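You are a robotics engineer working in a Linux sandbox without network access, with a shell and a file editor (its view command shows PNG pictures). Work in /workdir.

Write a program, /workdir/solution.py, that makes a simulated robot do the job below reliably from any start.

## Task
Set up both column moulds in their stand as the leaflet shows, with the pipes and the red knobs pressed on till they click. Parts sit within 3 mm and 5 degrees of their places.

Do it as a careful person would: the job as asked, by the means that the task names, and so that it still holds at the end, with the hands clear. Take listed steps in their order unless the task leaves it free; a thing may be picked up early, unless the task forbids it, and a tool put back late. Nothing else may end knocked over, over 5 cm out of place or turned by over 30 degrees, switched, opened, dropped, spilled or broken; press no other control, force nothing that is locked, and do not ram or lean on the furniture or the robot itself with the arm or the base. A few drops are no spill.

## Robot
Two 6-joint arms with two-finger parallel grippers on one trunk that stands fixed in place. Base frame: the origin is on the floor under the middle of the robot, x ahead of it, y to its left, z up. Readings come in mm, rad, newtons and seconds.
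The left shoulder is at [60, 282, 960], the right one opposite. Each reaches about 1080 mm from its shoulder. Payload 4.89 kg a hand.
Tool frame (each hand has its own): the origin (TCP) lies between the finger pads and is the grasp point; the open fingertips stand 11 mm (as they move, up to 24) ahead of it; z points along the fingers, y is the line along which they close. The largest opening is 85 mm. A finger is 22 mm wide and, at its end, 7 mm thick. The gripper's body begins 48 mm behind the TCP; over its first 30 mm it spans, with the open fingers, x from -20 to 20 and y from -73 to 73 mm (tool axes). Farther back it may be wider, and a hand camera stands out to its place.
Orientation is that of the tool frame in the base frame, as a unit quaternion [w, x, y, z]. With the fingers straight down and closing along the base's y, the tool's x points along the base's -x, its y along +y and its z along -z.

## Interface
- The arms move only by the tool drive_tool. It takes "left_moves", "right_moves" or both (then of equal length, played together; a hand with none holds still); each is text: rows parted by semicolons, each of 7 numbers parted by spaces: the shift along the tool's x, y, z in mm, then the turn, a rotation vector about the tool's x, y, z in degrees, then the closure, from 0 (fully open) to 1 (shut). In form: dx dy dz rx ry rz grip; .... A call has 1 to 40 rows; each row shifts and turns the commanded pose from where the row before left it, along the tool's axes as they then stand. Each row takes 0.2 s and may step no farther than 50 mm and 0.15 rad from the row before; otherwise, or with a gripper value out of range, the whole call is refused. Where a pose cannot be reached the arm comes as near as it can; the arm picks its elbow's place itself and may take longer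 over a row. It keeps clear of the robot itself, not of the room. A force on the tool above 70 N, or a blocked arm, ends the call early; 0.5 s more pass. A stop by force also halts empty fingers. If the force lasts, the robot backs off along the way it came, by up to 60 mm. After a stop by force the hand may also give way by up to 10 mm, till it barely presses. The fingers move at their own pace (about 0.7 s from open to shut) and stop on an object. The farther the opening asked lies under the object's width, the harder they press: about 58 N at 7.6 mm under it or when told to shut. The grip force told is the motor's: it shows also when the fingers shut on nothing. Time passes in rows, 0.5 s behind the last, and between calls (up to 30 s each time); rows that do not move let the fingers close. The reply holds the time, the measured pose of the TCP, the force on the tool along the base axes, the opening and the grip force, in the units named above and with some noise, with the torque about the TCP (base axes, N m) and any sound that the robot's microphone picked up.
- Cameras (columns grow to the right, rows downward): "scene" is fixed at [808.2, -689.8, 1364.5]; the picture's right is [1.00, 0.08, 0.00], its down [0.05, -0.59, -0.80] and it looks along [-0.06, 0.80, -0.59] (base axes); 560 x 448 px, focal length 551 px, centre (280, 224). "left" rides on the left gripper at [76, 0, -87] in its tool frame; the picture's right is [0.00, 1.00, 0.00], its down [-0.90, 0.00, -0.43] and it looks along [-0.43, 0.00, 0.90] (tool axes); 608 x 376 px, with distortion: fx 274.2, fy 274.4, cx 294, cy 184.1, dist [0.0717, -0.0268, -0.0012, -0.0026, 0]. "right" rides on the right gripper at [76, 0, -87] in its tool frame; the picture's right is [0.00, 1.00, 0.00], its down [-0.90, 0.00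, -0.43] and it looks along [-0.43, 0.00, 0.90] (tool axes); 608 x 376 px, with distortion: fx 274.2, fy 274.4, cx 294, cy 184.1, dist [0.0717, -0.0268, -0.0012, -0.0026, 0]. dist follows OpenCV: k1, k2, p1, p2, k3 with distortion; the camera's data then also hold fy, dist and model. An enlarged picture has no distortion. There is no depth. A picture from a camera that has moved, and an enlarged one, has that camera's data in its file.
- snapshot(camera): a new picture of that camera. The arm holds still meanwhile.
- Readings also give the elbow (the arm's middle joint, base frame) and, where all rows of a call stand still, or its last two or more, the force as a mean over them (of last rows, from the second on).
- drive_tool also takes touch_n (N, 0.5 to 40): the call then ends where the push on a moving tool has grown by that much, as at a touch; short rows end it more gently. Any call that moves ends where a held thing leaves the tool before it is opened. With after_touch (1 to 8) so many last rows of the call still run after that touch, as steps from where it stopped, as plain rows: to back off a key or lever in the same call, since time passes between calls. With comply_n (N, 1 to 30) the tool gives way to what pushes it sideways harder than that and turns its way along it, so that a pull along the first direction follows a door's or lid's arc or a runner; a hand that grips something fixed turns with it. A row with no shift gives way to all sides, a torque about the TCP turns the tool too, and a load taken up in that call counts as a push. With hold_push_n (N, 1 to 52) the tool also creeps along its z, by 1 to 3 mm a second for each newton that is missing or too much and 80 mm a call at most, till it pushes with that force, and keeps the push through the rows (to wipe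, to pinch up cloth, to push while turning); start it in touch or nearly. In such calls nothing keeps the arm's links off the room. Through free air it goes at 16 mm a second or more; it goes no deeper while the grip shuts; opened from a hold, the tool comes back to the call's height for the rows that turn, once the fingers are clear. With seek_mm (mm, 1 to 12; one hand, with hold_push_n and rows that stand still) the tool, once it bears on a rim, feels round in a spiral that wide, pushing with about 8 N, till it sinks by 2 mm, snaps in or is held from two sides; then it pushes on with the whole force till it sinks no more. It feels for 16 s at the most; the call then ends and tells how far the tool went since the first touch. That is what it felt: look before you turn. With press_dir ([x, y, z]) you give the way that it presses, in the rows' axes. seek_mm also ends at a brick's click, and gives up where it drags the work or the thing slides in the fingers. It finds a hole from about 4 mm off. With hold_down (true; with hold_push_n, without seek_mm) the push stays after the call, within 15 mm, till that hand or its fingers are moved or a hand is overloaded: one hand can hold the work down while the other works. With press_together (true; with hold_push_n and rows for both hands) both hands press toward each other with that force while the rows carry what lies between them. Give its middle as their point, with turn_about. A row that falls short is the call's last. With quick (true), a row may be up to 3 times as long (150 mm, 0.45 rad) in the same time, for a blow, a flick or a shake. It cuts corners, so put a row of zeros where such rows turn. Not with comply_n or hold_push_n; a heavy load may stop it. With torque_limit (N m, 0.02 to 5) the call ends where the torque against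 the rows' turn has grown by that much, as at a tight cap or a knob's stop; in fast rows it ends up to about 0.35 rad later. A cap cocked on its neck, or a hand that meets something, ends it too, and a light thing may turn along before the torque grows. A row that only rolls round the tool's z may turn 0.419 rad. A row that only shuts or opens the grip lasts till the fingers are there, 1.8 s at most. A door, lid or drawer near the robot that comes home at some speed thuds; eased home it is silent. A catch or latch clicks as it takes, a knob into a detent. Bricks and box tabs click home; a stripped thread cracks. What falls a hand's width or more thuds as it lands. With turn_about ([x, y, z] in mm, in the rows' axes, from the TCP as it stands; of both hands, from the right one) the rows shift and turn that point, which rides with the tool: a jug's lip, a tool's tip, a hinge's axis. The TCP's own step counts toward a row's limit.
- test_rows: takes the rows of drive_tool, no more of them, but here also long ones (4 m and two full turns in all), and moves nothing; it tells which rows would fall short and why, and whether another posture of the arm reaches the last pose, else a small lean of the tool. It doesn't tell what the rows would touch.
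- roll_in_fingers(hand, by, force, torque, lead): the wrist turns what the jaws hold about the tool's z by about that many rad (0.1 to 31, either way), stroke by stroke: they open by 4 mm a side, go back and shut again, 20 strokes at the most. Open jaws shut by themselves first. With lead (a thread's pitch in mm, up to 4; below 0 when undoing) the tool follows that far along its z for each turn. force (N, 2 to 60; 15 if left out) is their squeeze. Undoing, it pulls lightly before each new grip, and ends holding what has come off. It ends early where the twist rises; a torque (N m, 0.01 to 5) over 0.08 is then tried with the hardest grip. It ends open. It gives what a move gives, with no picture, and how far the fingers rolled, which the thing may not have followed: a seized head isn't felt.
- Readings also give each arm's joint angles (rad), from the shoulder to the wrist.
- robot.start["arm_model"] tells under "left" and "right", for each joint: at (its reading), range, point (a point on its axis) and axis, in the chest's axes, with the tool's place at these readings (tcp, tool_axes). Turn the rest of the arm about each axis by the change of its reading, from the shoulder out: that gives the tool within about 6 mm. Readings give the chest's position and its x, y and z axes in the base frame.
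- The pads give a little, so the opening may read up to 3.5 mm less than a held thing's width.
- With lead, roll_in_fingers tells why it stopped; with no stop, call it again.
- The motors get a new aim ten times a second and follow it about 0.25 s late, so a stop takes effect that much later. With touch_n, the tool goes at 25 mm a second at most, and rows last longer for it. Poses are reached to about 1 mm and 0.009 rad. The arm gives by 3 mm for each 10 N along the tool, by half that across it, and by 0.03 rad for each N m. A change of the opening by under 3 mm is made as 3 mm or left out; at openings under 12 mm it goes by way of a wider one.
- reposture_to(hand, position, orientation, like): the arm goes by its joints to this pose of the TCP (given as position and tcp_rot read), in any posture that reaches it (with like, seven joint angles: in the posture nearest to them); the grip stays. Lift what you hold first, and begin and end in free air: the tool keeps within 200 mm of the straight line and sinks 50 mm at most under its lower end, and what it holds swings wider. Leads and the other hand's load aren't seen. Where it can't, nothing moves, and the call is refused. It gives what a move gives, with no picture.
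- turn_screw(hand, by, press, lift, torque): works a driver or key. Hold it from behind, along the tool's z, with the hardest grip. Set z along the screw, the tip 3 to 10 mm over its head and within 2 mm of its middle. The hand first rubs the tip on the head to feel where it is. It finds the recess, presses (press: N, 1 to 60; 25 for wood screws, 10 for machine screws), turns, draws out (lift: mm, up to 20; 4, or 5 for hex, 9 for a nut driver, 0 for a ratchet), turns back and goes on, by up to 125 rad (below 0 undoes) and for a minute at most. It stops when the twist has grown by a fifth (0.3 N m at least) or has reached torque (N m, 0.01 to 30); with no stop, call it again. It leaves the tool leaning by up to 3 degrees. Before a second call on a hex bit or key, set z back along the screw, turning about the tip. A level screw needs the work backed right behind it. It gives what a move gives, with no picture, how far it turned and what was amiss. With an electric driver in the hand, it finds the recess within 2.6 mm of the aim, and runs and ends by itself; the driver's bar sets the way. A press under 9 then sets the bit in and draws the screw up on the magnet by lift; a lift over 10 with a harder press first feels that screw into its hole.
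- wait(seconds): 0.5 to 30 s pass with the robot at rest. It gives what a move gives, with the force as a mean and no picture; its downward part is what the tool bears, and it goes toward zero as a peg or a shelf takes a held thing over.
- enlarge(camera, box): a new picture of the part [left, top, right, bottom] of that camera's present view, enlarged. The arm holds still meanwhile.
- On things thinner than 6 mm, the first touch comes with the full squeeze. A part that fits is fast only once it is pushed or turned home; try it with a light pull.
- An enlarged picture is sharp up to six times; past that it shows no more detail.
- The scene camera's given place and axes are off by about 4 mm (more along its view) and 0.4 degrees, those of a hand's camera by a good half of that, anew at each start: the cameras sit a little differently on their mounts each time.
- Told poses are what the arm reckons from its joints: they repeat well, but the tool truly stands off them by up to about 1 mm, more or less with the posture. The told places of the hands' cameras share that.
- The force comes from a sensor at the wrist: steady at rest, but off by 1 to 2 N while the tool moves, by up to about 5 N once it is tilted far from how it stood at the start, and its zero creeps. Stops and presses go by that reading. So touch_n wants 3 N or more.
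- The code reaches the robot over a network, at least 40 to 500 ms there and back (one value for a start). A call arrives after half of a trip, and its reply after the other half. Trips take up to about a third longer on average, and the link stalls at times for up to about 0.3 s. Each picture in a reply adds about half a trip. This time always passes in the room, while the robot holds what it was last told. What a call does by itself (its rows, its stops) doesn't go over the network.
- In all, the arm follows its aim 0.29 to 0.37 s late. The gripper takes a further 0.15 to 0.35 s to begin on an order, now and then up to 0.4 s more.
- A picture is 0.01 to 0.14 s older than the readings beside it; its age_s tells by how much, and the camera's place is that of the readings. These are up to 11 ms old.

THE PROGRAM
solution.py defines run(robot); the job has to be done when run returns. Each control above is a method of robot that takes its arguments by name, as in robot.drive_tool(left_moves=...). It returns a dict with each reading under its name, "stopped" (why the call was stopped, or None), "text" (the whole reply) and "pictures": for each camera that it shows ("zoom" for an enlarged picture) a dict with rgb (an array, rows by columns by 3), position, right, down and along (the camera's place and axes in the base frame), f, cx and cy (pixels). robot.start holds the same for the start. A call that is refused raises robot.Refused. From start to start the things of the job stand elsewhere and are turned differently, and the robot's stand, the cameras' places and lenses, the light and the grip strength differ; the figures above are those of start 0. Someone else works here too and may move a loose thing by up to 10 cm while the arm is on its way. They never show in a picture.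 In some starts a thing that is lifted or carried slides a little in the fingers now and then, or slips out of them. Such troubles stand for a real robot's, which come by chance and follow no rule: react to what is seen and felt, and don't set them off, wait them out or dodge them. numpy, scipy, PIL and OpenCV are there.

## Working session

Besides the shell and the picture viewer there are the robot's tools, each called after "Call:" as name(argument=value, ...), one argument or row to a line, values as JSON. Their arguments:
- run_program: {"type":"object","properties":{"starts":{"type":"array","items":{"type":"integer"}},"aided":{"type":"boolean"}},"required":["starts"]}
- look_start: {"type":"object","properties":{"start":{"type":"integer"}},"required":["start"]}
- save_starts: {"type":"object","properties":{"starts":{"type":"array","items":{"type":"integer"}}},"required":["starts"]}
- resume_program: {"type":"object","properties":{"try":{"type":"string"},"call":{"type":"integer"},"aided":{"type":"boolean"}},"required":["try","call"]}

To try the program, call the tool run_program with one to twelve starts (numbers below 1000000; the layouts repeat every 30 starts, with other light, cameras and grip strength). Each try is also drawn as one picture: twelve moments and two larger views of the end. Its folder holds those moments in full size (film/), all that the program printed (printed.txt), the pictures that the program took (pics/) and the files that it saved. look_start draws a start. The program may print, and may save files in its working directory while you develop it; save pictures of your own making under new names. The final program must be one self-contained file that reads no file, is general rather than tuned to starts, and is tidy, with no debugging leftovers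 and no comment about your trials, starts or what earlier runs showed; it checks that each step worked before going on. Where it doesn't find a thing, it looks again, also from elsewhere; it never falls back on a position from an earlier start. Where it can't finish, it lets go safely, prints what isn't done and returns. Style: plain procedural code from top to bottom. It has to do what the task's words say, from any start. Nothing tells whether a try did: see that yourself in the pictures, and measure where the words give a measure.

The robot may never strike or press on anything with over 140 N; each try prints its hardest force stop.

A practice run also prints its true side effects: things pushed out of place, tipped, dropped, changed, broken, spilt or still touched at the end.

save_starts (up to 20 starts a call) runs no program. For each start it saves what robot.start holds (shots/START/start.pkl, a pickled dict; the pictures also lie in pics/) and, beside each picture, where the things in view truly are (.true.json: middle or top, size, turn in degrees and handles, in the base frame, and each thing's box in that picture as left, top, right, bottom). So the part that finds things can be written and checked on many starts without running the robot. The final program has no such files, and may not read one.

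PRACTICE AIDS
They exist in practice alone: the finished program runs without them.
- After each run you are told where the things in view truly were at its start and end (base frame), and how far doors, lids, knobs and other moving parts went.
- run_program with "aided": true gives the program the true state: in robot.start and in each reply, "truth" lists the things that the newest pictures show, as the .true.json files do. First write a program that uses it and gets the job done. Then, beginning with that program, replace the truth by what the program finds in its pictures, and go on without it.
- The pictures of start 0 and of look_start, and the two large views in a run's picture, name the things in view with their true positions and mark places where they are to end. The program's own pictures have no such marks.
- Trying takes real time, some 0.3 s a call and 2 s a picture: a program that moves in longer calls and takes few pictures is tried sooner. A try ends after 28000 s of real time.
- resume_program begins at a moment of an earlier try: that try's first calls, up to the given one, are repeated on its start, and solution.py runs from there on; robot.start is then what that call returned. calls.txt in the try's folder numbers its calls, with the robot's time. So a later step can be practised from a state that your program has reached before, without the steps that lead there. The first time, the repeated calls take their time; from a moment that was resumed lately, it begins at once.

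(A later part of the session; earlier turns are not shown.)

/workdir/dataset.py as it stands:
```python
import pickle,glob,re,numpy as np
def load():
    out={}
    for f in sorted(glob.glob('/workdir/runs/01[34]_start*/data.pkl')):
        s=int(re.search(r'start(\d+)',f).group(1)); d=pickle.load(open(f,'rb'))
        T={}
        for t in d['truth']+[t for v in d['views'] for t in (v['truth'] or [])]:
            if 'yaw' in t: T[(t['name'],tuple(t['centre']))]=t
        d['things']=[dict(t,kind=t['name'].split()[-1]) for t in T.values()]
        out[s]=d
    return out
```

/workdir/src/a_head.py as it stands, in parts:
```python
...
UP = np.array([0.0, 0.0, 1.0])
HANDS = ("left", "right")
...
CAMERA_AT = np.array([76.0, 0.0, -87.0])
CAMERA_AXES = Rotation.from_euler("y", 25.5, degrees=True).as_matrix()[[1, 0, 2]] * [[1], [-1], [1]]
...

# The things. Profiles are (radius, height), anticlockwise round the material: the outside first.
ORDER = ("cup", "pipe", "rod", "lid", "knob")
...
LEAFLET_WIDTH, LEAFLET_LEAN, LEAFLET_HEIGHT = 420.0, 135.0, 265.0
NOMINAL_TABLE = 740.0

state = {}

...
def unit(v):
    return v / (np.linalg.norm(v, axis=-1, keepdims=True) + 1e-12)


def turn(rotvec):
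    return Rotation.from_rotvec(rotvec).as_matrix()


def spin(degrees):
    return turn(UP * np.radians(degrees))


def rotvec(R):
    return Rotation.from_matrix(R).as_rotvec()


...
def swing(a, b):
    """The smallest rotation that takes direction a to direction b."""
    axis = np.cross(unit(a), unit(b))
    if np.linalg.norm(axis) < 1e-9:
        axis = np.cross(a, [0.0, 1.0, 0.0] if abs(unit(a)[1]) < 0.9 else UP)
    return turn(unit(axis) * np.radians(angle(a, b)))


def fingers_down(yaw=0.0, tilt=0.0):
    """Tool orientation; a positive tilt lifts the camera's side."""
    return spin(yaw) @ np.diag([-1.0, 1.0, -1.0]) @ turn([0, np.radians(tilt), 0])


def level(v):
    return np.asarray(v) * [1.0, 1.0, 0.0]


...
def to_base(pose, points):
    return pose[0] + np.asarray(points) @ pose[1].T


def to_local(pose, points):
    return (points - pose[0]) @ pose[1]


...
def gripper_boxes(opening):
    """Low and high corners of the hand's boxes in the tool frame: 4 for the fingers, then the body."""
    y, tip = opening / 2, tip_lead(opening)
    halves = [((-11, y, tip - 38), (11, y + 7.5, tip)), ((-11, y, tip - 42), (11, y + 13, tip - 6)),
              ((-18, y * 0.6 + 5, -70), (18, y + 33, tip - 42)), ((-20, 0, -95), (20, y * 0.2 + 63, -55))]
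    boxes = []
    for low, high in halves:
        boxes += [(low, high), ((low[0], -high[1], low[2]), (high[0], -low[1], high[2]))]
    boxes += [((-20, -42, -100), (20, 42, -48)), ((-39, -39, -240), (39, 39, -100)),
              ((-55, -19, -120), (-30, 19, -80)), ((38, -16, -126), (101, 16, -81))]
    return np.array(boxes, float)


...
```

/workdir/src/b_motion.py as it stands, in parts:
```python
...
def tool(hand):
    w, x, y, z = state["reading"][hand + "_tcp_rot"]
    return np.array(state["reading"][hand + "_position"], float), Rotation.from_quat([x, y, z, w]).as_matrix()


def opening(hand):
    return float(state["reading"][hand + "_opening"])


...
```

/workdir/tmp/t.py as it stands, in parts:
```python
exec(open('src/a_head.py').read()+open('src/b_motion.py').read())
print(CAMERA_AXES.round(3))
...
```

View /workdir/tmp/a.png

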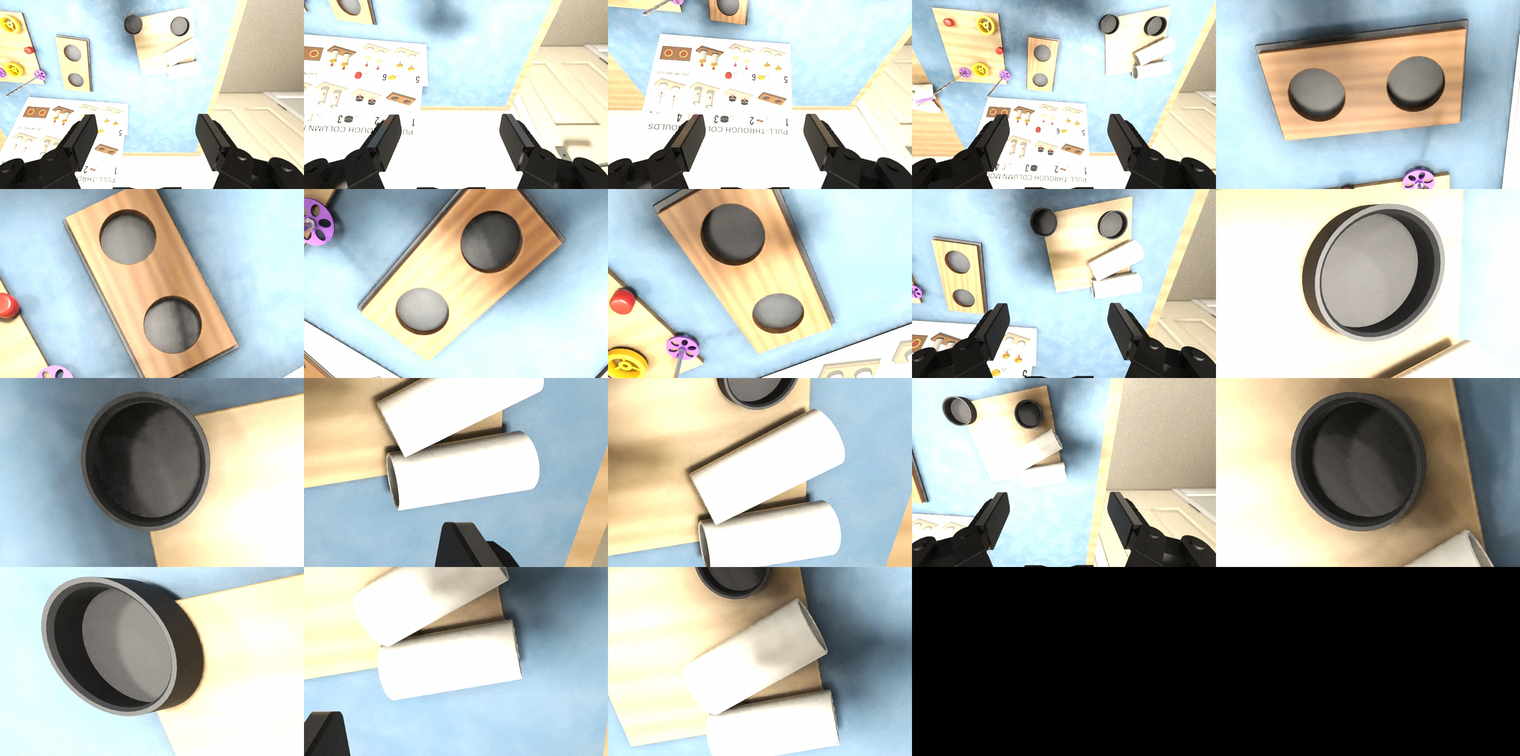

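```bash
cd /workdir
python3 - <<'E'
import sys; sys.path.insert(0,'/workdir')
from dataset import *
import cv2
from PIL import Image
D=load()
def proj(p,P):
    d=np.atleast_2d(P)-p['position']; z=d@p['along']
    return np.stack([p['cx']+p['f']*(d@p['right'])/z,p['cy']+p['f']*(d@p['down'])/z],1)
rng=np.random.default_rng(0)
S={}
def ring(c,r0,r1,z,n=30):
    a=rng.uniform(0,6.28,n); r=rng.uniform(r0,r1,n); return np.stack([c[0]+r*np.cos(a),c[1]+r*np.sin(a),np.full(n,z)],1)
for s,d in D.items():
    for v in d['views']:
        if v['tag'] in('over',): continue
        p=v['pic']; im=cv2.blur(p['rgb'],(2,2))
        for t in d['things']:
            c=np.array(t['centre'],float); k=t['kind']; a=np.radians(t['yaw']); P=None
            if k=='cup' and not t['tilt']: P=ring(c,0,22,c[2]+5)
            if k=='knob': P=ring(c,0,7,c[2]+3)
            if k=='lid' and not t['tilt']: P=ring(c,24.5,25.5,c[2]+7)
            if k=='rod': P=ring(c,18.5,19,752)
            if k=='pipe' and t['tilt']: 
                ax=np.array([-np.sin(a),np.cos(a),0]); P=c+np.outer(rng.uniform(-30,30,30),ax)+rng.uniform(-14,14,(30,3))
            if k=='stand':
                ax=np.array([np.cos(a),np.sin(a),0]); ay=np.array([-np.sin(a),np.cos(a),0])
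                P=c+[0,0,10]+np.outer(rng.uniform(-90,90,30),ax)+np.outer(rng.choice([-40,40],30),ay)
                S.setdefault('mat',[])
                Q=c-[0,0,10]+np.outer(rng.uniform(-90,90,30),ax)+np.outer(rng.choice([-85,85],30),ay)
                uv=proj(p,Q).round().astype(int); ok=(uv>=0).all(1)&(uv[:,0]<608)&(uv[:,1]<(210 if v['tag']=='wide' else 378))
                S['mat']+=list(im[uv[ok,1],uv[ok,0]])
            if k=='board': P=ring(c,0,40,749,10)
            if P is None: continue
            uv=proj(p,P).round().astype(int); ok=(uv>=0).all(1)&(uv[:,0]<608)&(uv[:,1]<(210 if v['tag']=='wide' else 378))
            S.setdefault(k,[]).extend(im[uv[ok,1],uv[ok,0]])
col=dict(mat=(80,130,220),board=(230,190,120),stand=(170,90,40),cup=(0,0,0),pipe=(0,200,0),lid=(230,230,0),knob=(255,0,0),rod=(170,0,255))
out=np.full((700,1500,3),255,np.uint8)
for k in col:
    X=np.array(S[k],float); X=X[rng.permutation(len(X))[:2500]]; L=np.log(X+20)
    u=L[:,0]-L[:,2]; w=L[:,1]-(L[:,0]+L[:,2])/2; b=X.mean(1)
    print(k,len(S[k]),'u',np.percentile(u,[3,20,50,80,97]).round(2),'v',np.percentile(w,[3,20,50,80,97]).round(2),'b',np.percentile(b,[3,20,50,80,97]).round())
    for uu,ww,bb in zip(u,w,b):
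        cv2.circle(out,(int(250+uu*240),int(380-ww*380)),1,col[k],-1)
        cv2.circle(out,(int(1030+uu*240),int(680-bb*2.5)),1,col[k],-1)
for x in np.arange(-1,2.1,.5):
    for o in (250,1030): cv2.line(out,(int(o+x*240),0),(int(o+x*240),700),(200,200,200))
for y in np.arange(-.75,.8,.25): cv2.line(out,(0,int(380-y*380)),(740,int(380-y*380)),(200,200,200))
Image.fromarray(out).save('/workdir/tmp/a.png')
E
```

```text
mat 4285 u [-0.4  -0.32 -0.26 -0.21 -0.16] v [0.01 0.02 0.03 0.04 0.05] b [ 66. 119. 140. 164. 201.]
board 1396 u [0.06 0.21 0.33 0.42 1.16] v [0.01 0.03 0.04 0.06 0.36] b [ 52. 113. 156. 200. 243.]
stand 4548 u [0.32 0.42 0.49 0.56 0.63] v [-0.02 -0.01  0.01  0.02  0.06] b [ 66. 118. 150. 178. 213.]
cup 3248 u [-0.1  -0.02  0.03  0.08  0.11] v [-0.02 -0.01  0.01  0.02  0.04] b [  8.  29.  62.  95. 138.]
pipe 4353 u [-0.05  0.    0.04  0.12  0.16] v [-0.    0.    0.01  0.03  0.04] b [131. 196. 227. 252. 255.]
lid 3097 u [0.1  0.42 0.66 1.   1.37] v [0.04 0.19 0.27 0.34 0.49] b [104. 161. 196. 219. 242.]
knob 4022 u [0.06 0.37 0.64 0.94 1.31] v [-0.5  -0.37 -0.26 -0.14 -0.01] b [ 65. 132. 165. 197. 244.]
rod 5634 u [-0.26 -0.19 -0.12  0.06  0.32] v [-0.5  -0.44 -0.38 -0.19  0.02] b [ 49. 113. 144. 169. 208.]
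```

View /workdir/tmp/a.png

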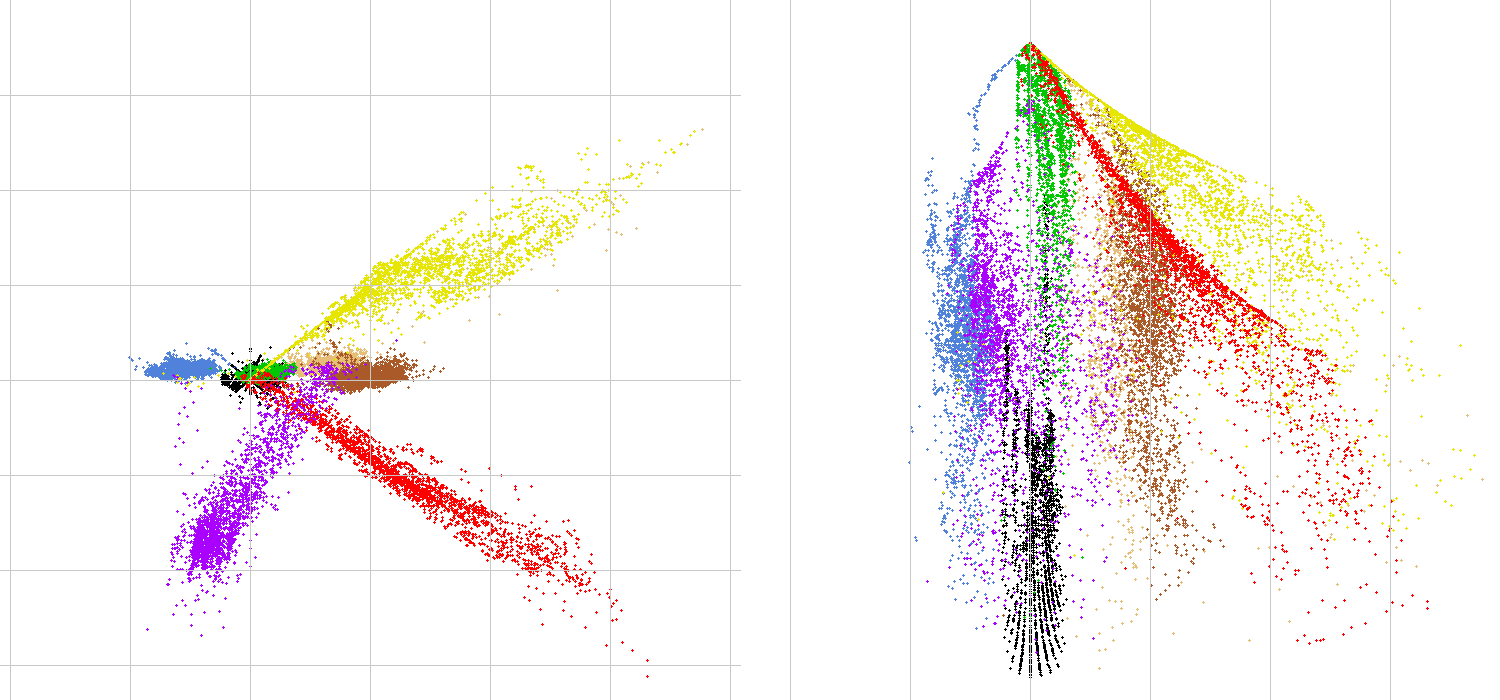

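```bash
cd /workdir && python3 - <<'E'
s=open('src/a_head.py').read()
a=s.index("# The things."); b=s.index("state = {}")
s=s[:a]+'''# The things. A profile runs up the outside as (radius, height); a ring is (radius, height, +1 on a
# face that looks up, -1 on one that looks down); a core is a cylinder (radius, from, to) in the part.
ORDER = ("cup", "pipe", "rod", "lid", "knob")
PROFILE = {
    "cup": [(0, 0), (29, 0), (29, 25), (0, 25)],
    "pipe": [(0, 0), (25, 0), (25, 110), (0, 110)],
    "rod": [(0, 0), (21, 0), (21, 3), (3, 3), (3, 154), (2.2, 155), (0, 155)],
    "lid": [(0, 0), (21, 0), (22, 1.5), (22, 7), (28, 7), (28, 17), (27, 18), (0, 18)],
    "knob": [(0, 0), (8, 0), (12, 6), (11.5, 19), (10.7, 21), (8.5, 22), (0, 22)],
}
RINGS = {"cup": [(27, 25, 1)], "pipe": [(23, 110, 1), (23, 0, -1)], "rod": [], "lid": [(22, 18, 1), (19, 0, -1)],
         "knob": [(5, 0, -1)]}
CORES = {"cup": [(29, 0, 25)], "pipe": [(25, 0, 110)], "rod": [(21, 0, 3), (3, 3, 154)],
         "lid": [(21, 0, 7), (28, 7, 17)], "knob": [(8, 0, 6), (11.4, 6, 19)]}
RADIUS = {kind: max(r for r, _ in PROFILE[kind]) for kind in ORDER}
LENGTH = {kind: max(h for _, h in PROFILE[kind]) for kind in ORDER}
STAND_TOP, STAND_HALF, HOLE_APART, HOLE_RADIUS = 20.0, (100.0, 50.0), 104.0, 29.8
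BOARD = 9.0
LEAFLET_WIDTH, LEAFLET_LEAN, LEAFLET_DEPTH, LEAFLET_HEIGHT = 420.0, 135.0, 193.0, 265.0
NOMINAL_TABLE = 740.0

'''+s[b:]
s=s.replace("4 for the fingers, then the body","eight for the fingers, then four for the body")
s=s.replace('''def fingers_down(''','''def ramp(x, low, high):
    return np.clip((x - low) / (high - low), 0, 1)


def circle(radius, count):
    angles = np.linspace(0, 2 * np.pi, count, endpoint=False)
    return radius * np.stack([np.cos(angles), np.sin(angles), 0 * angles], 1)


def fingers_down(''')
open('src/a_head.py','w').write(s)
E
cat > src/c_vision.py <<'E'

# ---------------------------------------------------------------- pictures

def make_view(hand, picture):
    axes = np.array([picture["right"], picture["down"], picture["along"]], float)
    return {"hand": hand, "rgb": np.asarray(picture["rgb"], np.float32), "at": np.array(picture["position"], float),
            "axes": Rotation.from_matrix(axes).as_matrix(), "f": picture["f"],
            "centre": np.array([picture["cx"], picture["cy"]]), "tool": tool(hand), "opening": opening(hand)}


def look(hand, point, radius):
    """An enlarged view from the hand's camera that shows so many mm above and below a point."""
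    lens = state["robot"].start["pictures"][hand]
    height, width = lens["rgb"].shape[:2]
    x, y, z = CAMERA_AXES @ (to_local(tool(hand), point) - CAMERA_AT)
    scale = lens["f"] / max(z, 40.0)
    half = np.array([width / height, 1.0]) * np.clip(radius * scale, height / 12, height / 2)
    middle = np.clip([lens["cx"] + x * scale, lens["cy"] + y * scale], half, [width, height] - half)
    box = [int(round(edge)) for edge in (*(middle - half), *(middle + half))]
    return make_view(hand, state["robot"].enlarge(camera=hand, box=box)["pictures"]["zoom"])


def camera(view):
    """The camera's place and axes, corrected for how it really sits on the hand."""
    mount = state["mount"][view["hand"]]
    return view["at"] + mount[:3] @ view["axes"], turn(mount[3:]) @ view["axes"]


def project(view, points):
    eye, axes = camera(view)
    local = (points - eye) @ axes.T
    depth = np.maximum(local[..., 2], 1e-3)
    return view["centre"] + view["f"] * local[..., :2] / depth[..., None], depth


def tints(rgb):
    logs = np.log(cv2.GaussianBlur(rgb, (0, 0), 0.7) + 20)
    return logs[..., 0] - logs[..., 2], logs[..., 1] - (logs[..., 0] + logs[..., 2]) / 2


def colour_cast(views):
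    """How much too warm a camera's pictures are, judged by the blue mat."""
    warm = np.concatenate([tints(view["rgb"])[0][view["rgb"].max(2) < 235] for view in views])
    return float(np.median(warm[warm < -0.1]) + 0.30) if np.mean(warm < -0.1) > 0.05 else 0.0


def likeness(view, kind):
    """How much each pixel looks like a kind of thing, from 0 to 1."""
    if kind not in view:
        warm, green = tints(view["rgb"])
        bright = cv2.GaussianBlur(view["rgb"].mean(2), (0, 0), 0.7)
        warm = warm - state["cast"][view["hand"]] * ramp(bright, 255, 230) * ramp(bright, 0, 60)
        plain = ramp(np.abs(green - 0.02), 0.13, 0.08)
        grey = plain * ramp(np.abs(warm), 0.17, 0.08)
        view[kind] = {
            "mat": lambda: plain * ramp(warm, -0.06, -0.15),
            "wood": lambda: plain * ramp(warm, 0.08, 0.2),
            "stand": lambda: plain * ramp(warm, 0.12, 0.32),
            "cup": lambda: np.maximum(grey * ramp(bright, 190, 130), ramp(bright, 35, 20)),
            "pipe": lambda: grey * ramp(bright, 30, 110),
            "rod": lambda: ramp(green, -0.06, -0.2) * ramp(warm + green, 0.0, -0.12),
            "lid": lambda: ramp(green - 0.06 * warm, 0.05, 0.12) * ramp(warm, 0.05, 0.15),
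            "knob": lambda: ramp(green, -0.03, -0.1) * ramp(warm + green, 0.0, 0.1),
        }[kind]().astype(np.float32)
    return view[kind]


def slab(start, way, low, high):
    """Where rays enter and leave the space between two parallel planes, as shares of their length."""
    way = np.where(np.abs(way) < 1e-9, 1e-9, way)
    a, b = (low - start) / way, (high - start) / way
    return np.minimum(a, b), np.maximum(a, b)


def behind_part(kind, pose, points, eye):
    start = to_local(pose, points)
    way = to_local(pose, eye) - start
    a, b = (way[:, :2] ** 2).sum(1) + 1e-9, (way[:, :2] * start[:, :2]).sum(1)
    covered = np.zeros(len(points), bool)
    for radius, low, high in CORES[kind]:
        square = b ** 2 - a * ((start[:, :2] ** 2).sum(1) - (radius - 0.3) ** 2)
        root = np.sqrt(np.maximum(square, 0))
        enter, leave = slab(start[:, 2], way[:, 2], low + 0.2, high - 0.2)
        covered |= np.maximum(np.maximum(enter, (-b - root) / a), 0) < np.minimum(np.minimum(leave, (-b + root) / a), 1)
    return covered


def behind_hand_or_leaflet(view, points):
    eye = camera(view)[0]
    boxes = gripper_boxes(view["opening"])[:9]
    start = to_local(view["tool"], eye)
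    way = (to_local(view["tool"], points) - start)[:, None]
    enter, leave = slab(start, way, boxes[:, 0] - [2, 0, 2], boxes[:, 1] + [2, 0, 2])
    covered = (np.maximum(enter.max(2), 0) < np.minimum(leave.min(2), 1)).any(1)
    if state["leaflet"] is not None:
        lean = np.arctan2(LEAFLET_LEAN, LEAFLET_HEIGHT)
        face = state["leaflet"][0], state["leaflet"][1] @ turn([0, lean, 0])
        start = to_local(face, eye)
        enter, leave = slab(start, to_local(face, points) - start, np.array([-4, -LEAFLET_WIDTH / 2 - 6, -6]),
                            np.array([4, LEAFLET_WIDTH / 2 + 6, LEAFLET_HEIGHT / np.cos(lean) + 10]))
        covered |= np.maximum(enter.max(1), 0) < np.minimum(leave.min(1), 1)
    return covered


def in_sight(view, points, margin=4):
    pixels, depth = project(view, points)
    size = np.array(view["rgb"].shape[1::-1])
    return (pixels >= margin).all(1) & (pixels < size - margin).all(1) & (depth > 20) & ~behind_hand_or_leaflet(view, points)


# ---------------------------------------------------------------- outlines and their fit

def part_outline(kind, pose, eye):
    """A round part's edges as seen from an eye: points, tangents, outward ways, which are silhouette."""
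    local_eye = to_local(pose, eye)
    frame = pose[0], pose[1] @ spin(np.degrees(np.arctan2(local_eye[1], local_eye[0])))
    away, above = np.hypot(*local_eye[:2]) + 1e-6, local_eye[2]
    profile = np.array(PROFILE[kind], float)
    normals = unit(np.diff(profile, axis=0)[:, ::-1] * [1, -1])
    pieces = []

    def add(points, tangents, outward, silhouette):
        pieces.append(np.column_stack(np.broadcast_arrays(*points.T, *tangents.T, *outward.T, silhouette)))

    for k in range(1, len(profile) - 1):
        (radius, height), before, after = profile[k], normals[k - 1], normals[k]
        if before[0] * after[1] - before[1] * after[0] > 0:
            ring = circle(1.0, int(np.clip(radius * 2.4, 12, 60)))
            facing = [n[0] * (away * ring[:, 0] - radius) + n[1] * (above - height) > 0 for n in (before, after)]
            rim = facing[0] != facing[1]
            shown = rim | (facing[0] & (before @ after < 0.5))
            hidden_face = np.where(facing[0][:, None], after, before)
            outward = ring * hidden_face[:, :1] + UP * hidden_face[:, 1:]
            add((radius * ring + height * UP)[shown], np.cross(UP, ring)[shown], outward[shown], rim[shown])
        if after[0] > 0.1 and abs(limb := (radius + after[1] / after[0] * (height - above)) / away) < 1:
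            run = profile[k + 1] - profile[k]
            count = int(np.hypot(*run) / 3)
            spots = profile[k] + np.outer((np.arange(count) + 0.5) / max(count, 1), run)
            for side in (1, -1):
                way = np.array([limb, side * np.sqrt(1 - limb ** 2), 0])
                add(spots[:, :1] * way + spots[:, 1:] * UP, run[0] * way + run[1] * UP, way, True)
    for radius, height, side in RINGS[kind]:
        if side * (above - height) > 0.25 * away:
            ring = circle(1.0, int(np.clip(radius * 2.4, 20, 60)))
            add(radius * ring + height * UP, np.cross(UP, ring), ring, False)
    table = np.vstack(pieces)
    points = to_base(frame, table[:, :3])
    shown = ~behind_part(kind, pose, points, eye)
    return points[shown], table[shown, 3:6] @ frame[1].T, table[shown, 6:9] @ frame[1].T, table[shown, 9] > 0


def stand_outline(pose):
    ring = circle(1.0, 60)
    points = [HOLE_RADIUS * ring + [side * HOLE_APART / 2, 0, 0] for side in (1, -1)]
    outward = [-ring, -ring]
    for way in circle(1.0, 4):
        along = np.cross(UP, way)
        points.append((way + np.outer(np.linspace(-0.9, 0.9, 20), along)) * [*STAND_HALF, 0])
        outward.append(np.tile(way, (20, 1)))
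    outward = np.vstack(outward) @ pose[1].T
    return to_base(pose, np.vstack(points)), np.cross(UP, outward), outward, np.ones(len(outward), bool)


def edge_lines(kind, pose, view, reach, covers):
    """Short lines across a thing's expected edges, and the picture's colours along them."""
    eye, axes = camera(view)
    points, tangents, outward, silhouette = stand_outline(pose) if kind == "stand" else part_outline(kind, pose, eye)
    shown = in_sight(view, points) & (points[:, 2] > state["table"] - 12)
    for cover in covers:
        shown &= ~behind_part(*cover, points, eye)
    if not shown.any():
        return None
    points, silhouette = points[shown], silhouette[shown]
    across = unit(np.cross(tangents[shown], points - eye))
    across *= np.where((across * outward[shown]).sum(1) < 0, -1, 1)[:, None]
    pixel = np.linalg.norm(points - eye, axis=1).mean() / view["f"]
    step = max(reach, 5 * pixel) / SAMPLES
    offsets = step * np.arange(-SAMPLES, SAMPLES + 1)
    grid = project(view, points[:, None] + offsets[:, None] * across[:, None])[0].astype(np.float32)
    colours, like = (cv2.remap(image, grid[..., 0], grid[..., 1], cv2.INTER_LINEAR, borderMode=cv2.BORDER_REPLICATE)
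                     for image in (view["rgb"], likeness(view, kind)))
    if kind == "rod":
        silhouette = silhouette & (to_local(pose, points)[:, 2] < 3.1)
    return {"points": points, "across": across, "silhouette": silhouette, "colours": colours, "like": like,
            "step": np.full(len(points), step), "pixel": np.full(len(points), pixel)}


def gather_lines(kind, pose, views, reach, covers=()):
    found = [lines for view in views if (lines := edge_lines(kind, pose, view, reach, covers))]
    return {key: np.concatenate([lines[key] for lines in found]) for key in found[0]} if found else None


def responses(lines):
    """Along each line: how much the thing's colour ends there, and how sharply any colour changes."""
    like, colours = lines["like"], lines["colours"]
    ends = -cv2.filter2D(like, -1, np.sign(np.arange(-4, 5, dtype=np.float32))[None] / 4, borderType=cv2.BORDER_REPLICATE)
    change = cv2.filter2D(colours, -1, np.array([[-1, -1.5, 0, 1.5, 1]], np.float32) / 2.5, borderType=cv2.BORDER_REPLICATE)
    change = np.linalg.norm(change, axis=2) / (colours.mean((1, 2)) + 40)[:, None]
    return ends * lines["silhouette"][:, None], change


def nearest_edges(lines, expected, width):
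    """For each line the place in mm and the strength, 0 to 1, of the edge that fits best."""
    ends, change = responses(lines)
    left, middle, right = change[:, :-2], change[:, 1:-1], change[:, 2:]
    peak = (middle >= left) & (middle > right)
    finer = np.where(peak, (left - right) / np.minimum(2 * (left + right - 2 * middle), -1e-9), 0)
    places = (np.arange(1 - SAMPLES, SAMPLES) + finer) * lines["step"][:, None]
    strength = peak * middle ** 2 / (middle ** 2 + 0.12 ** 2) * ramp(middle / (change.max(1, keepdims=True) + 1e-9), 0.1, 0.5)
    strength *= ramp(ends[:, 1:-1], -0.6, -0.1)
    best = (strength * np.exp(-0.5 * ((places - expected[:, None]) / width[:, None]) ** 2)).argmax(1)
    rows = np.arange(len(best))
    return places[rows, best], strength[rows, best]


def middle_of(kind, pose):
    return to_base(pose, UP * LENGTH.get(kind, 0) / 2)


def moved(kind, pose, change):
    middle, rotation = middle_of(kind, pose), turn(change[3:])
    return middle + change[:3] + rotation @ (pose[0] - middle), rotation @ pose[1]


def freedom(shift, degrees, axes=np.eye(3)):
    """How far a pose may be off along and about three axes, as the columns of a 6 x 6 matrix."""
    return np.kron(np.eye(2), axes) * np.concatenate([np.broadcast_to(shift, 3), np.radians(np.broadcast_to(degrees, 3))])


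def leverage(kind, pose, lines, spread):
    return np.hstack([lines["across"], np.cross(lines["points"] - middle_of(kind, pose), lines["across"])]) @ spread


def search(kind, pose, views, spread, reaches, covers=()):
    """Move a pose, by sampling, to where its outline bounds the thing's colour and lies on edges."""
    random, state_now, score = np.random.default_rng(0), np.zeros(6), -1.0
    for reach in reaches:
        now = moved(kind, pose, spread @ state_now)
        lines = gather_lines(kind, now, views, reach, covers)
        if lines is None or len(lines["step"]) < 20:
            return pose, -1.0
        lines = {key: value[::1 + len(value) // 260] for key, value in lines.items()}
        ends, change = responses(lines)
        table = ends + 0.5 * change ** 2 / (change ** 2 + 0.25 ** 2)
        table[:, [0, -1]] = 0
        lever = leverage(kind, now, lines, spread) / lines["step"][:, None]
        mean = np.zeros(6)
        root = np.linalg.cholesky(np.linalg.inv(np.eye(6) + lever.T @ lever / len(lever) / (0.25 * SAMPLES) ** 2))
        for _ in range(5):
            tries = np.vstack([mean, mean + random.standard_normal((120, 6)) @ root.T])
            places = np.clip(tries @ lever.T + SAMPLES + 0.5, 0, 2 * SAMPLES).astype(int)
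            scores = table[np.arange(len(table)), places].mean(1) - 0.008 * ((state_now + tries) ** 2).sum(1)
            elite = tries[np.argsort(-scores)[:15]]
            mean, score = elite.mean(0), scores.max()
            root = np.linalg.cholesky(0.7 * np.cov(elite.T) + 0.3 * root @ root.T + 1e-10 * np.eye(6))
        state_now = state_now + mean
    return moved(kind, pose, spread @ state_now), float(score)


def polish(kind, pose, views, spread, covers=()):
    """Least squares on the edges next to a pose's outline. Also gives the share of it that lies on edges."""
    total, support = np.zeros(6), 0.0
    for width in (2.0, 1.2, 0.8):
        now = moved(kind, pose, spread @ total)
        lines = gather_lines(kind, now, views, 2.5, covers)
        if lines is None or len(lines["step"]) < 20:
            return pose, 0.0
        lever, noise = leverage(kind, now, lines, spread), np.maximum(0.7 * lines["pixel"], 0.3)
        change = np.zeros(6)
        for _ in range(3):
            places, strength = nearest_edges(lines, lever @ change, 1.5 * width * noise)
            weight = strength / (1 + ((places - lever @ change) / (width * noise)) ** 2) ** 2 / noise ** 2 / 8
            change = np.linalg.solve(np.eye(6) + (lever.T * weight) @ lever, (lever.T * weight) @ places - total)
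        support = float(np.mean(strength * np.exp(-0.5 * ((places - lever @ change) / (1.5 * noise)) ** 2)))
        total = total + change
    return moved(kind, pose, spread @ total), support


def fit(kind, pose, views, spread, reach, covers=()):
    """A thing's pose near a guess that is up to `reach` mm off, and how well the views bear it out."""
    reaches = [r for r in (24, 14, 14, 8, 4) if r <= max(2 * reach, 4)]
    return polish(kind, search(kind, pose, views, spread, reaches, covers)[0], views, spread, covers)


# ---------------------------------------------------------------- finding things

def ground_map(views, kind, height, middle, half, cell):
    """A kind's likeness on a level plane (rows along y), and how many eyes see each cell."""
    count = int(2 * half / cell) + 1
    corner = np.array([middle[0] - half, middle[1] - half, height])
    total, seen, eyes = np.zeros((count, count), np.float32), np.zeros((count, count), np.float32), {}
    for view in views:
        eye, axes = camera(view)
        lens = np.array([[view["f"], 0, view["centre"][0]], [0, view["f"], view["centre"][1]], [0, 0, 1]])
        warp = lens @ axes @ np.column_stack([[cell, 0, 0], [0, cell, 0], corner - eye])
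        if view.get("masked") is not state["leaflet"] or "open" not in view:
            rows, columns = np.mgrid[3:view["rgb"].shape[0]:6, 3:view["rgb"].shape[1]:6]
            rays = np.stack([columns, rows, 0 * rows + 1], -1).reshape(-1, 3) @ np.linalg.inv(lens).T @ axes
            ends = eye + rays * ((state["table"] - eye[2]) / np.minimum(rays[:, 2], -1e-3))[:, None]
            free = ~behind_hand_or_leaflet(view, ends) & (unit(rays)[:, 2] < -0.4)
            free = cv2.erode(free.reshape(rows.shape).astype(np.float32), np.ones((3, 3)))
            view["open"], view["masked"] = cv2.resize(free, view["rgb"].shape[1::-1]), state["leaflet"]
        like, free = (cv2.warpPerspective(image, warp, (count, count), flags=cv2.INTER_LINEAR | cv2.WARP_INVERSE_MAP)
                      for image in (likeness(view, kind), view["open"]))
        total, seen = total + like * free, seen + free
        key = tuple(np.round(eye / 20))
        eyes[key] = np.maximum(eyes.get(key, 0), free)
    return total / np.maximum(seen, 1e-3), sum(eyes.values()), corner


def matches(views, kind, height, middle, half, cell, shape, size, headings, count):
    """The places and headings where a shape (+1 inside, -1 round it) fits a kind's ground map best."""
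    like, eyes, corner = ground_map(views, kind, height, middle, half, cell)
    known = (eyes > 0.5).astype(np.float32)
    y, x = np.mgrid[-size:size + cell:cell, -size:size + cell:cell]
    best, best_heading = np.full(like.shape, -1.0), np.zeros(like.shape)
    for heading in headings:
        c, s = np.cos(np.radians(heading)), np.sin(np.radians(heading))
        signs, score = shape(c * x + s * y, c * y - s * x), 0
        for sign in (1, -1):
            kernel = (signs == sign) / np.sum(signs == sign)
            score = score + sign * cv2.filter2D(like * known, -1, kernel) / np.maximum(cv2.filter2D(known, -1, kernel), 0.7)
        best_heading[score > best] = heading
        best = np.maximum(best, score)
    best[eyes < 1.5] = -1
    found = []
    for _ in range(count):
        row, column = np.unravel_index(best.argmax(), best.shape)
        found.append((corner + [column * cell, row * cell, 0], best_heading[row, column], best[row, column]))
        cv2.circle(best, (int(column), int(row)), int(24 / cell), -1.0, -1)
    return found


def oblong(x, y, half_x, half_y, band):
    return 2 * ((abs(x) < half_x) & (abs(y) < half_y)) - 1 * ((abs(x) < half_x + band) & (abs(y) < half_y + band))


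def stand_shape(x, y):
    return np.where(np.hypot(abs(x) - HOLE_APART / 2, y) < HOLE_RADIUS, -1, oblong(x, y, *STAND_HALF, 8))


def leaflet_shape(x, y):
    return oblong(x - 25, y, 25, LEAFLET_WIDTH / 2, 22) * (x < 50) * ((x < 25) | (abs(y) < LEAFLET_WIDTH / 2))


def find_stand(views, middle, half):
    best, best_support = None, 0.45
    for place, heading, score in matches(views, "stand", state["table"] + STAND_TOP, middle, half, 3, stand_shape, 123,
                                         range(0, 180, 5), 3):
        pose, support = fit("stand", (place, spin(heading)), views, freedom([8, 8, 8], [0, 0, 4]), 8)
        if score > 0.4 and support > best_support:
            best, best_support = pose, support
    return best


def find_leaflet(views):
    """The middle of the leaflet's lower edge, with x toward its back; it faces the stand."""
    stand = state["stand"][0]
    for place, heading, score in matches(views, "pipe", state["table"], stand, 520, 4, leaflet_shape, 240,
                                         range(-90, 91, 3), 4):
        pose = place, spin(heading)
        if score > 0.4 and to_local(pose, stand)[0] < -50:
            return pose
    return None


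def calibrate(hand, views):
    """Adjust the camera's mount and the stand's pose till views from several sides agree."""
    start, numbers = state["stand"], np.zeros(10)
    spread = np.array([2.5, 2.5, 2.5, 0.005, 0.005, 0.005, 20, 20, 2.0, 0.2])
    start = np.array([*start[0][:2], NOMINAL_TABLE + STAND_TOP]), start[1]

    def apply(values):
        values = values * spread
        state["mount"][hand] = values[:6]
        return start[0] + values[6:9], turn(UP * values[9]) @ start[1]

    sightings = []
    for view in views:
        pose, support = fit("stand", state["stand"], [view], freedom(4, [0.5, 0.5, 2]), 7)
        lines = gather_lines("stand", pose, [view], 2.5)
        if support > 0.4:
            places, strength = nearest_edges(lines, 0 * lines["step"], 0 * lines["step"] + 0.6)
            good = (strength > 0.5) & (abs(places) < 0.8)
            points, across = lines["points"][good], lines["across"][good]
            seen = project(view, points + places[good, None] * across)[0]
            normal = unit(project(view, points + across)[0] - project(view, points)[0])
            sightings.append((view, to_local(pose, points), seen, normal * lines["pixel"][good, None]))

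    def misfit(values):
        pose = apply(values)
        return np.concatenate([values] + [((project(view, to_base(pose, points))[0] - seen) * normal).sum(1) / 1.5
                                          for view, points, seen, normal in sightings])

    if len(sightings) < 3:
        return False
    state["stand"] = apply(least_squares(misfit, numbers).x)
    state["table"] = state["stand"][0][2] - STAND_TOP
    return True


def attitudes(kind, place, heading):
    """The ways a part may rest with its middle over a place."""
    lying = [heading] if kind == "pipe" else range(0, 360, 15 if kind == "rod" else 45)
    axes = [UP] if kind in ("pipe", "rod") else [UP, -UP]
    axes = [] if kind == "pipe" and heading is not None else axes
    slope = {"rod": -0.12, "knob": 0.25}.get(kind, 0.0)
    axes += [unit(spin(way)[:, 0] + slope * UP) for way in lying if way is not None]
    poses = []
    for axis in axes:
        profile = np.array(PROFILE[kind])
        lowest = np.min(profile[:, 1] * axis[2] - profile[:, 0] * np.hypot(*axis[:2]))
        foot = level(place - axis * (0 if kind == "rod" else LENGTH[kind] / 2)) + UP * (state["table"] + BOARD / 2 - lowest)
        poses.append((foot, swing(UP, axis)))
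    return poses


def seeds(kind, views, middle, half):
    """Guesses at parts of a kind: place, heading (of a lying pipe) and score."""
    radius, floor = RADIUS[kind], state["table"] + BOARD / 2
    height = floor + {"rod": 4, "pipe": 45}.get(kind, LENGTH[kind] / 2)
    found = [(place, None, score) for place, _, score in matches(
        views, kind, height, middle, half, 2, lambda x, y: 2 * (np.hypot(x, y) < radius) - 1 * (np.hypot(x, y) < radius + 16),
        radius + 17 - (radius + 17) % 2, [0], 4)]
    if kind == "pipe":
        found += matches(views, kind, floor + radius, middle, half, 3, lambda x, y: oblong(x, y, 55, 25, 12), 78,
                         range(0, 180, 10), 4)
    return [seed for seed in found if seed[2] > {"rod": 0.1, "lid": 0.15}.get(kind, 0.25)]
E
sed -i 's/^NOMINAL_TABLE = 740.0/NOMINAL_TABLE = 740.0\nSAMPLES = 14/' src/a_head.py
cat > off.py <<'E'
# offline helpers
import sys,time,numpy as np,cv2
from PIL import Image
import os
src=''.join(open('/workdir/src/'+f).read() for f in('a_head.py','b_motion.py','c_vision.py','d_plan.py','e_job.py') if os.path.exists('/workdir/src/'+f))
exec(compile(src,'sol','exec'),globals())
from dataset import load
def mk(v):
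    h=v['hand']; q=Rotation.from_matrix(v['tools'][h][1]).as_quat()
    state['reading']={h+'_position':v['tools'][h][0],h+'_tcp_rot':[q[3],*q[:3]],h+'_opening':v['open'][h]}
    w=make_view(h,v['pic']); w['tag']=v['tag']; return w
def reset():
    state.update(mount={h:np.zeros(6) for h in HANDS},cast={h:0. for h in HANDS},leaflet=None,table=740.)
def draw(view,items,scale=1):
    im=np.ascontiguousarray(cv2.resize(view['rgb'].astype(np.uint8),None,fx=scale,fy=scale,interpolation=cv2.INTER_CUBIC))
    for kind,pose in items:
        P=(stand_outline(pose) if kind=='stand' else part_outline(kind,pose,camera(view)[0]))[0]
        ok=in_sight(view,P)
        for p,o in zip(project(view,P)[0],ok):
            if abs(p).max()<3000: cv2.circle(im,tuple((((p+.5)*scale-.5)*16).astype(int)),int(16*.8),(0,255,0) if o else (255,0,255),-1,cv2.LINE_AA,4)
    return im
def sheet(ims,cols,f='/workdir/tmp/a.png',scale=1):
    ims=list(ims)+[ims[0]*0]*(-len(ims)%cols)
    im=Image.fromarray(np.vstack([np.hstack(ims[i:i+cols]) for i in range(0,len(ims),cols)]))
    im.resize((int(im.width*scale),int(im.height*scale)),Image.LANCZOS).save(f)
def true_axis(t):
    return spin(t['yaw'])@turn([np.radians(t['tilt']),0,0])@UP
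E
cat > t1.py <<'E'
from off import *
import pickle
D=load(); CAL={}
for s,d in sorted(D.items()):
    reset(); V=[mk(v) for v in d['views']]; t0=time.time()
    T={t['kind']:t for t in d['things']}
    for h in HANDS: state['cast'][h]=colour_cast([v for v in V if v['hand']==h and v['tag']=='over'])
    over=[v for v in V if v['tag']=='over']
    st=find_stand(over,d['centre'],350)
    tc=np.array(T['stand']['centre'])+[0,0,10]
    yaw=lambda p:np.degrees(np.arctan2(p[1][1,0],p[1][0,0]))
    msg=f"{s} cast {state['cast']['left']:.2f} {state['cast']['right']:.2f} stand {(st[0]-tc).round(1)}"
    state['stand']=st
    for h in HANDS:
        ok=calibrate(h,[v for v in V if v['hand']==h and v['tag']=='stand'])
        m=state['mount'][h]
        msg+=f" | {ok} {(state['stand'][0]-tc).round(1)} y{(yaw(state['stand'])-T['stand']['yaw']+90)%180-90:.1f} m{m[:3].round(1)}{np.degrees(m[3:]).round(2)}"
    lf=find_leaflet(over); state['leaflet']=lf
    if 'leaflet' in T and lf is not None: msg+=f" leaf {to_local(lf,np.array(T['leaflet']['centre'])).round()[:2]} {yaw(lf)-T['leaflet']['yaw']:.0f}"
    else: msg+=f' leaf {lf is not None}'
    print(msg,f'{time.time()-t0:.1f}s')
    CAL[s]={k:state[k] for k in('mount','cast','leaflet','table','stand')}
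pickle.dump(CAL,open('tmp/cal.pkl','wb'))
E
python3 t1.py
```

```text
0 cast -0.06 -0.03 stand [ 4.6 -3.6 -8.4] | True [ 0.1 -0.   0.4] y-0.3 m[-1.6  0.1  1.8][-0.08  0.19  0.09] | True [ 0.2 -1.4 -0.7] y-0.3 m[ 2.3 -0.9 -2.2][-0.05 -0.17 -0.06] leaf [96.  1.] 90 2.7s
1 cast 0.00 0.05 stand [ 1.1  4.3 -8.3] | True [-0.8  1.1 -0.7] y-0.2 m[-2.4  0.1 -5.3][ 0.15  0.1  -0.02] | True [-1.3  0.2 -0.5] y-0.4 m[0.6 1.6 1.3][-0.04 -0.2  -0.17] leaf [98. 42.] 91 2.7s
2 cast -0.01 0.05 stand [-0.9  1.4  0. ] | True [-0.9  0.5 -1.3] y-0.2 m[-1.4 -1.4  3.1][-0.    0.07 -0.07] | True [0.8 1.  0.5] y-0.2 m[-1.1  1.8 -1.6][-0.17  0.02 -0.06] leaf [100.   2.] 90 2.7s
3 cast 0.09 -0.02 stand [-2.   1.9 -3. ] | True [0.1 0.8 0. ] y-0.3 m[-1.2  1.5 -2.5][ 0.14 -0.    0.03] | True [-0.2 -0.8  0. ] y-0.4 m[-2.7  2.9  1.2][-0.28  0.05 -0.16] leaf [97.  2.] 91 2.7s
4 cast 0.02 0.04 stand [0.3 2.4 1.7] | True [ 0.8  0.2 -0.5] y0.3 m[-1.7 -0.5 -0.2][ 0.02 -0.09  0.03] | True [ 1.6  1.3 -0.6] y0.2 m[-1.   1.8  0.3][-0.18  0.09 -0.07] leaf [97. -2.] 91 2.4s
6 cast 0.06 -0.02 stand [-3.3  0.6  2.2] | True [-0.1  0.3 -0.6] y-0.1 m[ 0.7  0.3 -0.2][ 0.15 -0.14 -0.05] | True [-0.9  0.8  0.9] y0.0 m[-0.3  0.3 -1.5][0.09 0.08 0.06] leaf [97.  3.] 89 2.5s
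9 cast -0.02 0.01 stand [-3.3 -2.4 -5. ] | True [-0.7  1.  -0.2] y0.3 m[ 1.4  2.  -3. ][ 0.29 -0.19 -0.07] | True [-1.6 -0.8 -0.8] y0.1 m[ 2.2  0.9 -1.1][-0.08 -0.   -0.24] leaf [98.  2.] 90 2.6s
10 cast 0.07 0.12 stand [ 3.2 -0.7 -3.8] | True [ 0.2  0.5 -1. ] y-0.3 m[ 1.   1.4 -3.9][-0.29 -0.05  0.09] | True [-0.5 -0.8  0. ] y-0.5 m[ 0.3  2.2 -2.3][ 0.06 -0.09 -0.06] leaf [97.  3.] 90 2.6s
11 cast 0.07 0.08 stand [ 1.2  0.5 -5.5] | True [-0.1  1.3 -0.7] y-0.2 m[-1.8 -1.3  0.6][-0.1  0.   0.1] | True [-0.8 -0.2 -0.3] y-0.3 m[0.6 1.3 1.5][-0.08 -0.05 -0.04] leaf [99. -1.] 90 2.5s
13 cast 0.05 -0.01 stand [-1.   2.4  3.6] | True [-0. -0.  0.] y0.6 m[-0.7 -0.4 -3.9][-0.18 -0.05 -0.05] | True [ 0.4 -1.4  1. ] y0.2 m[-2.3  0.9  4.1][-0.12  0.16  0.03] leaf [98.  4.] 92 2.6s
16 cast -0.09 -0.09 stand [ 2.  -0.8  1.7] | True [ 0.2  0.3 -0.5] y0.8 m[ 1.2 -1.1 -2.1][-0.09 -0.23  0.2 ] | True [-0.7  1.  -0.3] y0.4 m[-1.  -0.8 -2.7][-0.22 -0.02 -0.06] leaf [95.  0.] 90 2.6s
17 cast 0.11 0.12 stand [-1.7  1.9 -3.6] | True [-0.9  1.  -1.4] y-0.2 m[-0.3  0.4 -1.6][0.09 0.1  0.06] | True [-1.6  0.4 -0.7] y-0.1 m[-0.8  2.7 -1.8][-0.18 -0.01  0.03] leaf [101.   4.] 89 2.6s
18 cast 0.09 0.05 stand [-2.1 -1.6 -3.5] | True [-1.2  0.1 -1.5] y-0.6 m[-0.1  1.5 -2.4][ 0.01 -0.02 -0.27] | True [-1.  -1.  -0.2] y-0.4 m[ 0.3 -0.8 -1.4][-0.16 -0.12 -0.05] leaf [101.  -0.] 91 2.4s
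19 cast 0.02 0.04 stand [-0.2 -2.6 -2.5] | True [ 0.2  0.4 -1.1] y-0.3 m[0.8 2.  0.4][-0.14 -0.16  0.09] | True [-1.3 -0.3 -0.7] y-0.4 m[-0.5  1.2 -3.6][-0.18 -0.12 -0.05] leaf [97.  3.] 91 2.5s
```

```bash
cd /workdir && python3 - <<'E'
s=open('src/c_vision.py').read()
a=s.index("def stand_outline"); b=s.index("def edge_lines")
s=s[:a]+'''def flat_outline(kind, pose):
    """The same for the stand's top with its holes, and for the leaflet's face."""
    points, outward, half = [], [], STAND_HALF
    if kind == "stand":
        points += [circle(HOLE_RADIUS, 60) + [side * HOLE_APART / 2, 0, 0] for side in (1, -1)]
        outward += [-circle(1.0, 60)] * 2
    else:
        pose, half = leaflet_face(pose), LEAFLET_HALF
    for way in circle(1.0, 4):
        points.append((way + np.outer(np.linspace(-0.9, 0.9, 20), np.cross(UP, way))) * [*half, 0])
        outward.append(np.tile(way, (20, 1)))
    outward = np.vstack(outward) @ pose[1].T
    return to_base(pose, np.vstack(points)), np.cross(pose[1][:, 2], outward), outward, np.ones(len(outward), bool)


'''+s[b:]
s=s.replace('''stand_outline(pose) if kind == "stand" else part_outline(kind, pose, eye)''','''part_outline(kind, pose, eye) if kind in ORDER else flat_outline(kind, pose)''')
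a=s.index('''        lean = np.arctan2(LEAFLET_LEAN'''); b=s.index('''        covered |= np.maximum(enter.max(1), 0)''')
s=s[:a]+'''        face, half = leaflet_face(state["leaflet"]), np.array([*LEAFLET_HALF, 0]) + [5, 5, 2]
        start = to_local(face, eye)
        enter, leave = slab(start, to_local(face, points) - start, -half, half)
'''+s[b:]
s=s.replace('''def behind_hand_or_leaflet''','''def leaflet_face(pose):
    rotation = pose[1] @ turn([0, -np.radians(LEAFLET_SLOPE), 0])
    return pose[0] + LEAFLET_HALF[0] * rotation[:, 0], rotation


def behind_hand_or_leaflet''')
s=s.replace('''            "rod": lambda: ramp(green, -0.06''','''            "leaflet": lambda: grey * ramp(bright, 80, 140),
            "rod": lambda: ramp(green, -0.06''')
s=s.replace("LEAFLET_WIDTH / 2","LEAFLET_HALF[1]")
a=s.index("def find_leaflet"); b=s.index("def calibrate")
s=s[:a]+'''def find_leaflet(views):
    """The middle of the leaflet's lower edge, with x toward its back; it faces the stand."""
    stand = state["stand"][0]
    for place, heading, score in matches(views, "leaflet", state["table"], stand, 520, 4, leaflet_shape, 240,
                                         range(-90, 91, 3), 4):
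        pose = place, spin(heading)
        if score > 0.4 and to_local(pose, stand)[0] < -50:
            fits = [search("leaflet", (to_base(pose, [0, aside, 0]), pose[1]), views, freedom([12, 12, 1], [0, 0, 3]), (36, 20, 10))
                    for aside in (-50, -25, 0, 25, 50)]
            return max(fits, key=lambda found: found[1])[0]
    return None


'''+s[b:]
open('src/c_vision.py','w').write(s)
s=open('src/a_head.py').read()
s=s.replace("LEAFLET_WIDTH, LEAFLET_LEAN, LEAFLET_DEPTH, LEAFLET_HEIGHT = 420.0, 135.0, 193.0, 265.0","LEAFLET_HALF, LEAFLET_SLOPE, LEAFLET_DEPTH = (148.5, 210.0), 63.0, 193.0")
open('src/a_head.py','w').write(s)
s=open('off.py').read()
s=s.replace("(stand_outline(pose) if kind=='stand' else part_outline(kind,pose,camera(view)[0]))","(flat_outline(kind,pose) if kind not in ORDER else part_outline(kind,pose,camera(view)[0]))")
open('off.py','w').write(s)
E
cat > t2.py <<'E'
from off import *
import pickle
D=load(); CAL=pickle.load(open('tmp/cal.pkl','rb')); ims=[]
for s in (1,3,6):
    d=D[s]; reset(); state.update(CAL[s]); state['leaflet']=None; over=[mk(v) for v in d['views'] if v['tag']=='over']
    T={t['kind']:t for t in d['things']}
    lf=find_leaflet(over); print(to_local(lf,np.array(T['leaflet']['centre'])).round(1))
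    p,sup=polish('leaflet',lf,over,freedom(5,[0,5,2],lf[1])); print(sup,to_local(p,np.array(T['leaflet']['centre'])).round(1),np.degrees(rotvec(lf[1].T@p[1])))
    ims+=[draw(over[k],[('leaflet',lf)]) for k in (1,2,5)]
sheet(ims,3,scale=.85)
E
python3 t2.py
```

```text
[ 95.8  -0.2 132.8]
0.801752392672595 [ 89.7  -0.4 133.5] [ 3.72892881e-17  3.00627777e+00 -1.71089760e-01]
[ 95.3   0.8 132.1]
0.8038009665749358 [ 90.5   1.9 132.3] [3.88401921e-19 2.76029849e+00 1.40806882e-01]
[ 96.1   0.6 131.9]
0.6555381247891441 [ 92.3   0.5 131.2] [2.33764632e-17 2.69012969e+00 7.08620006e-03]
```

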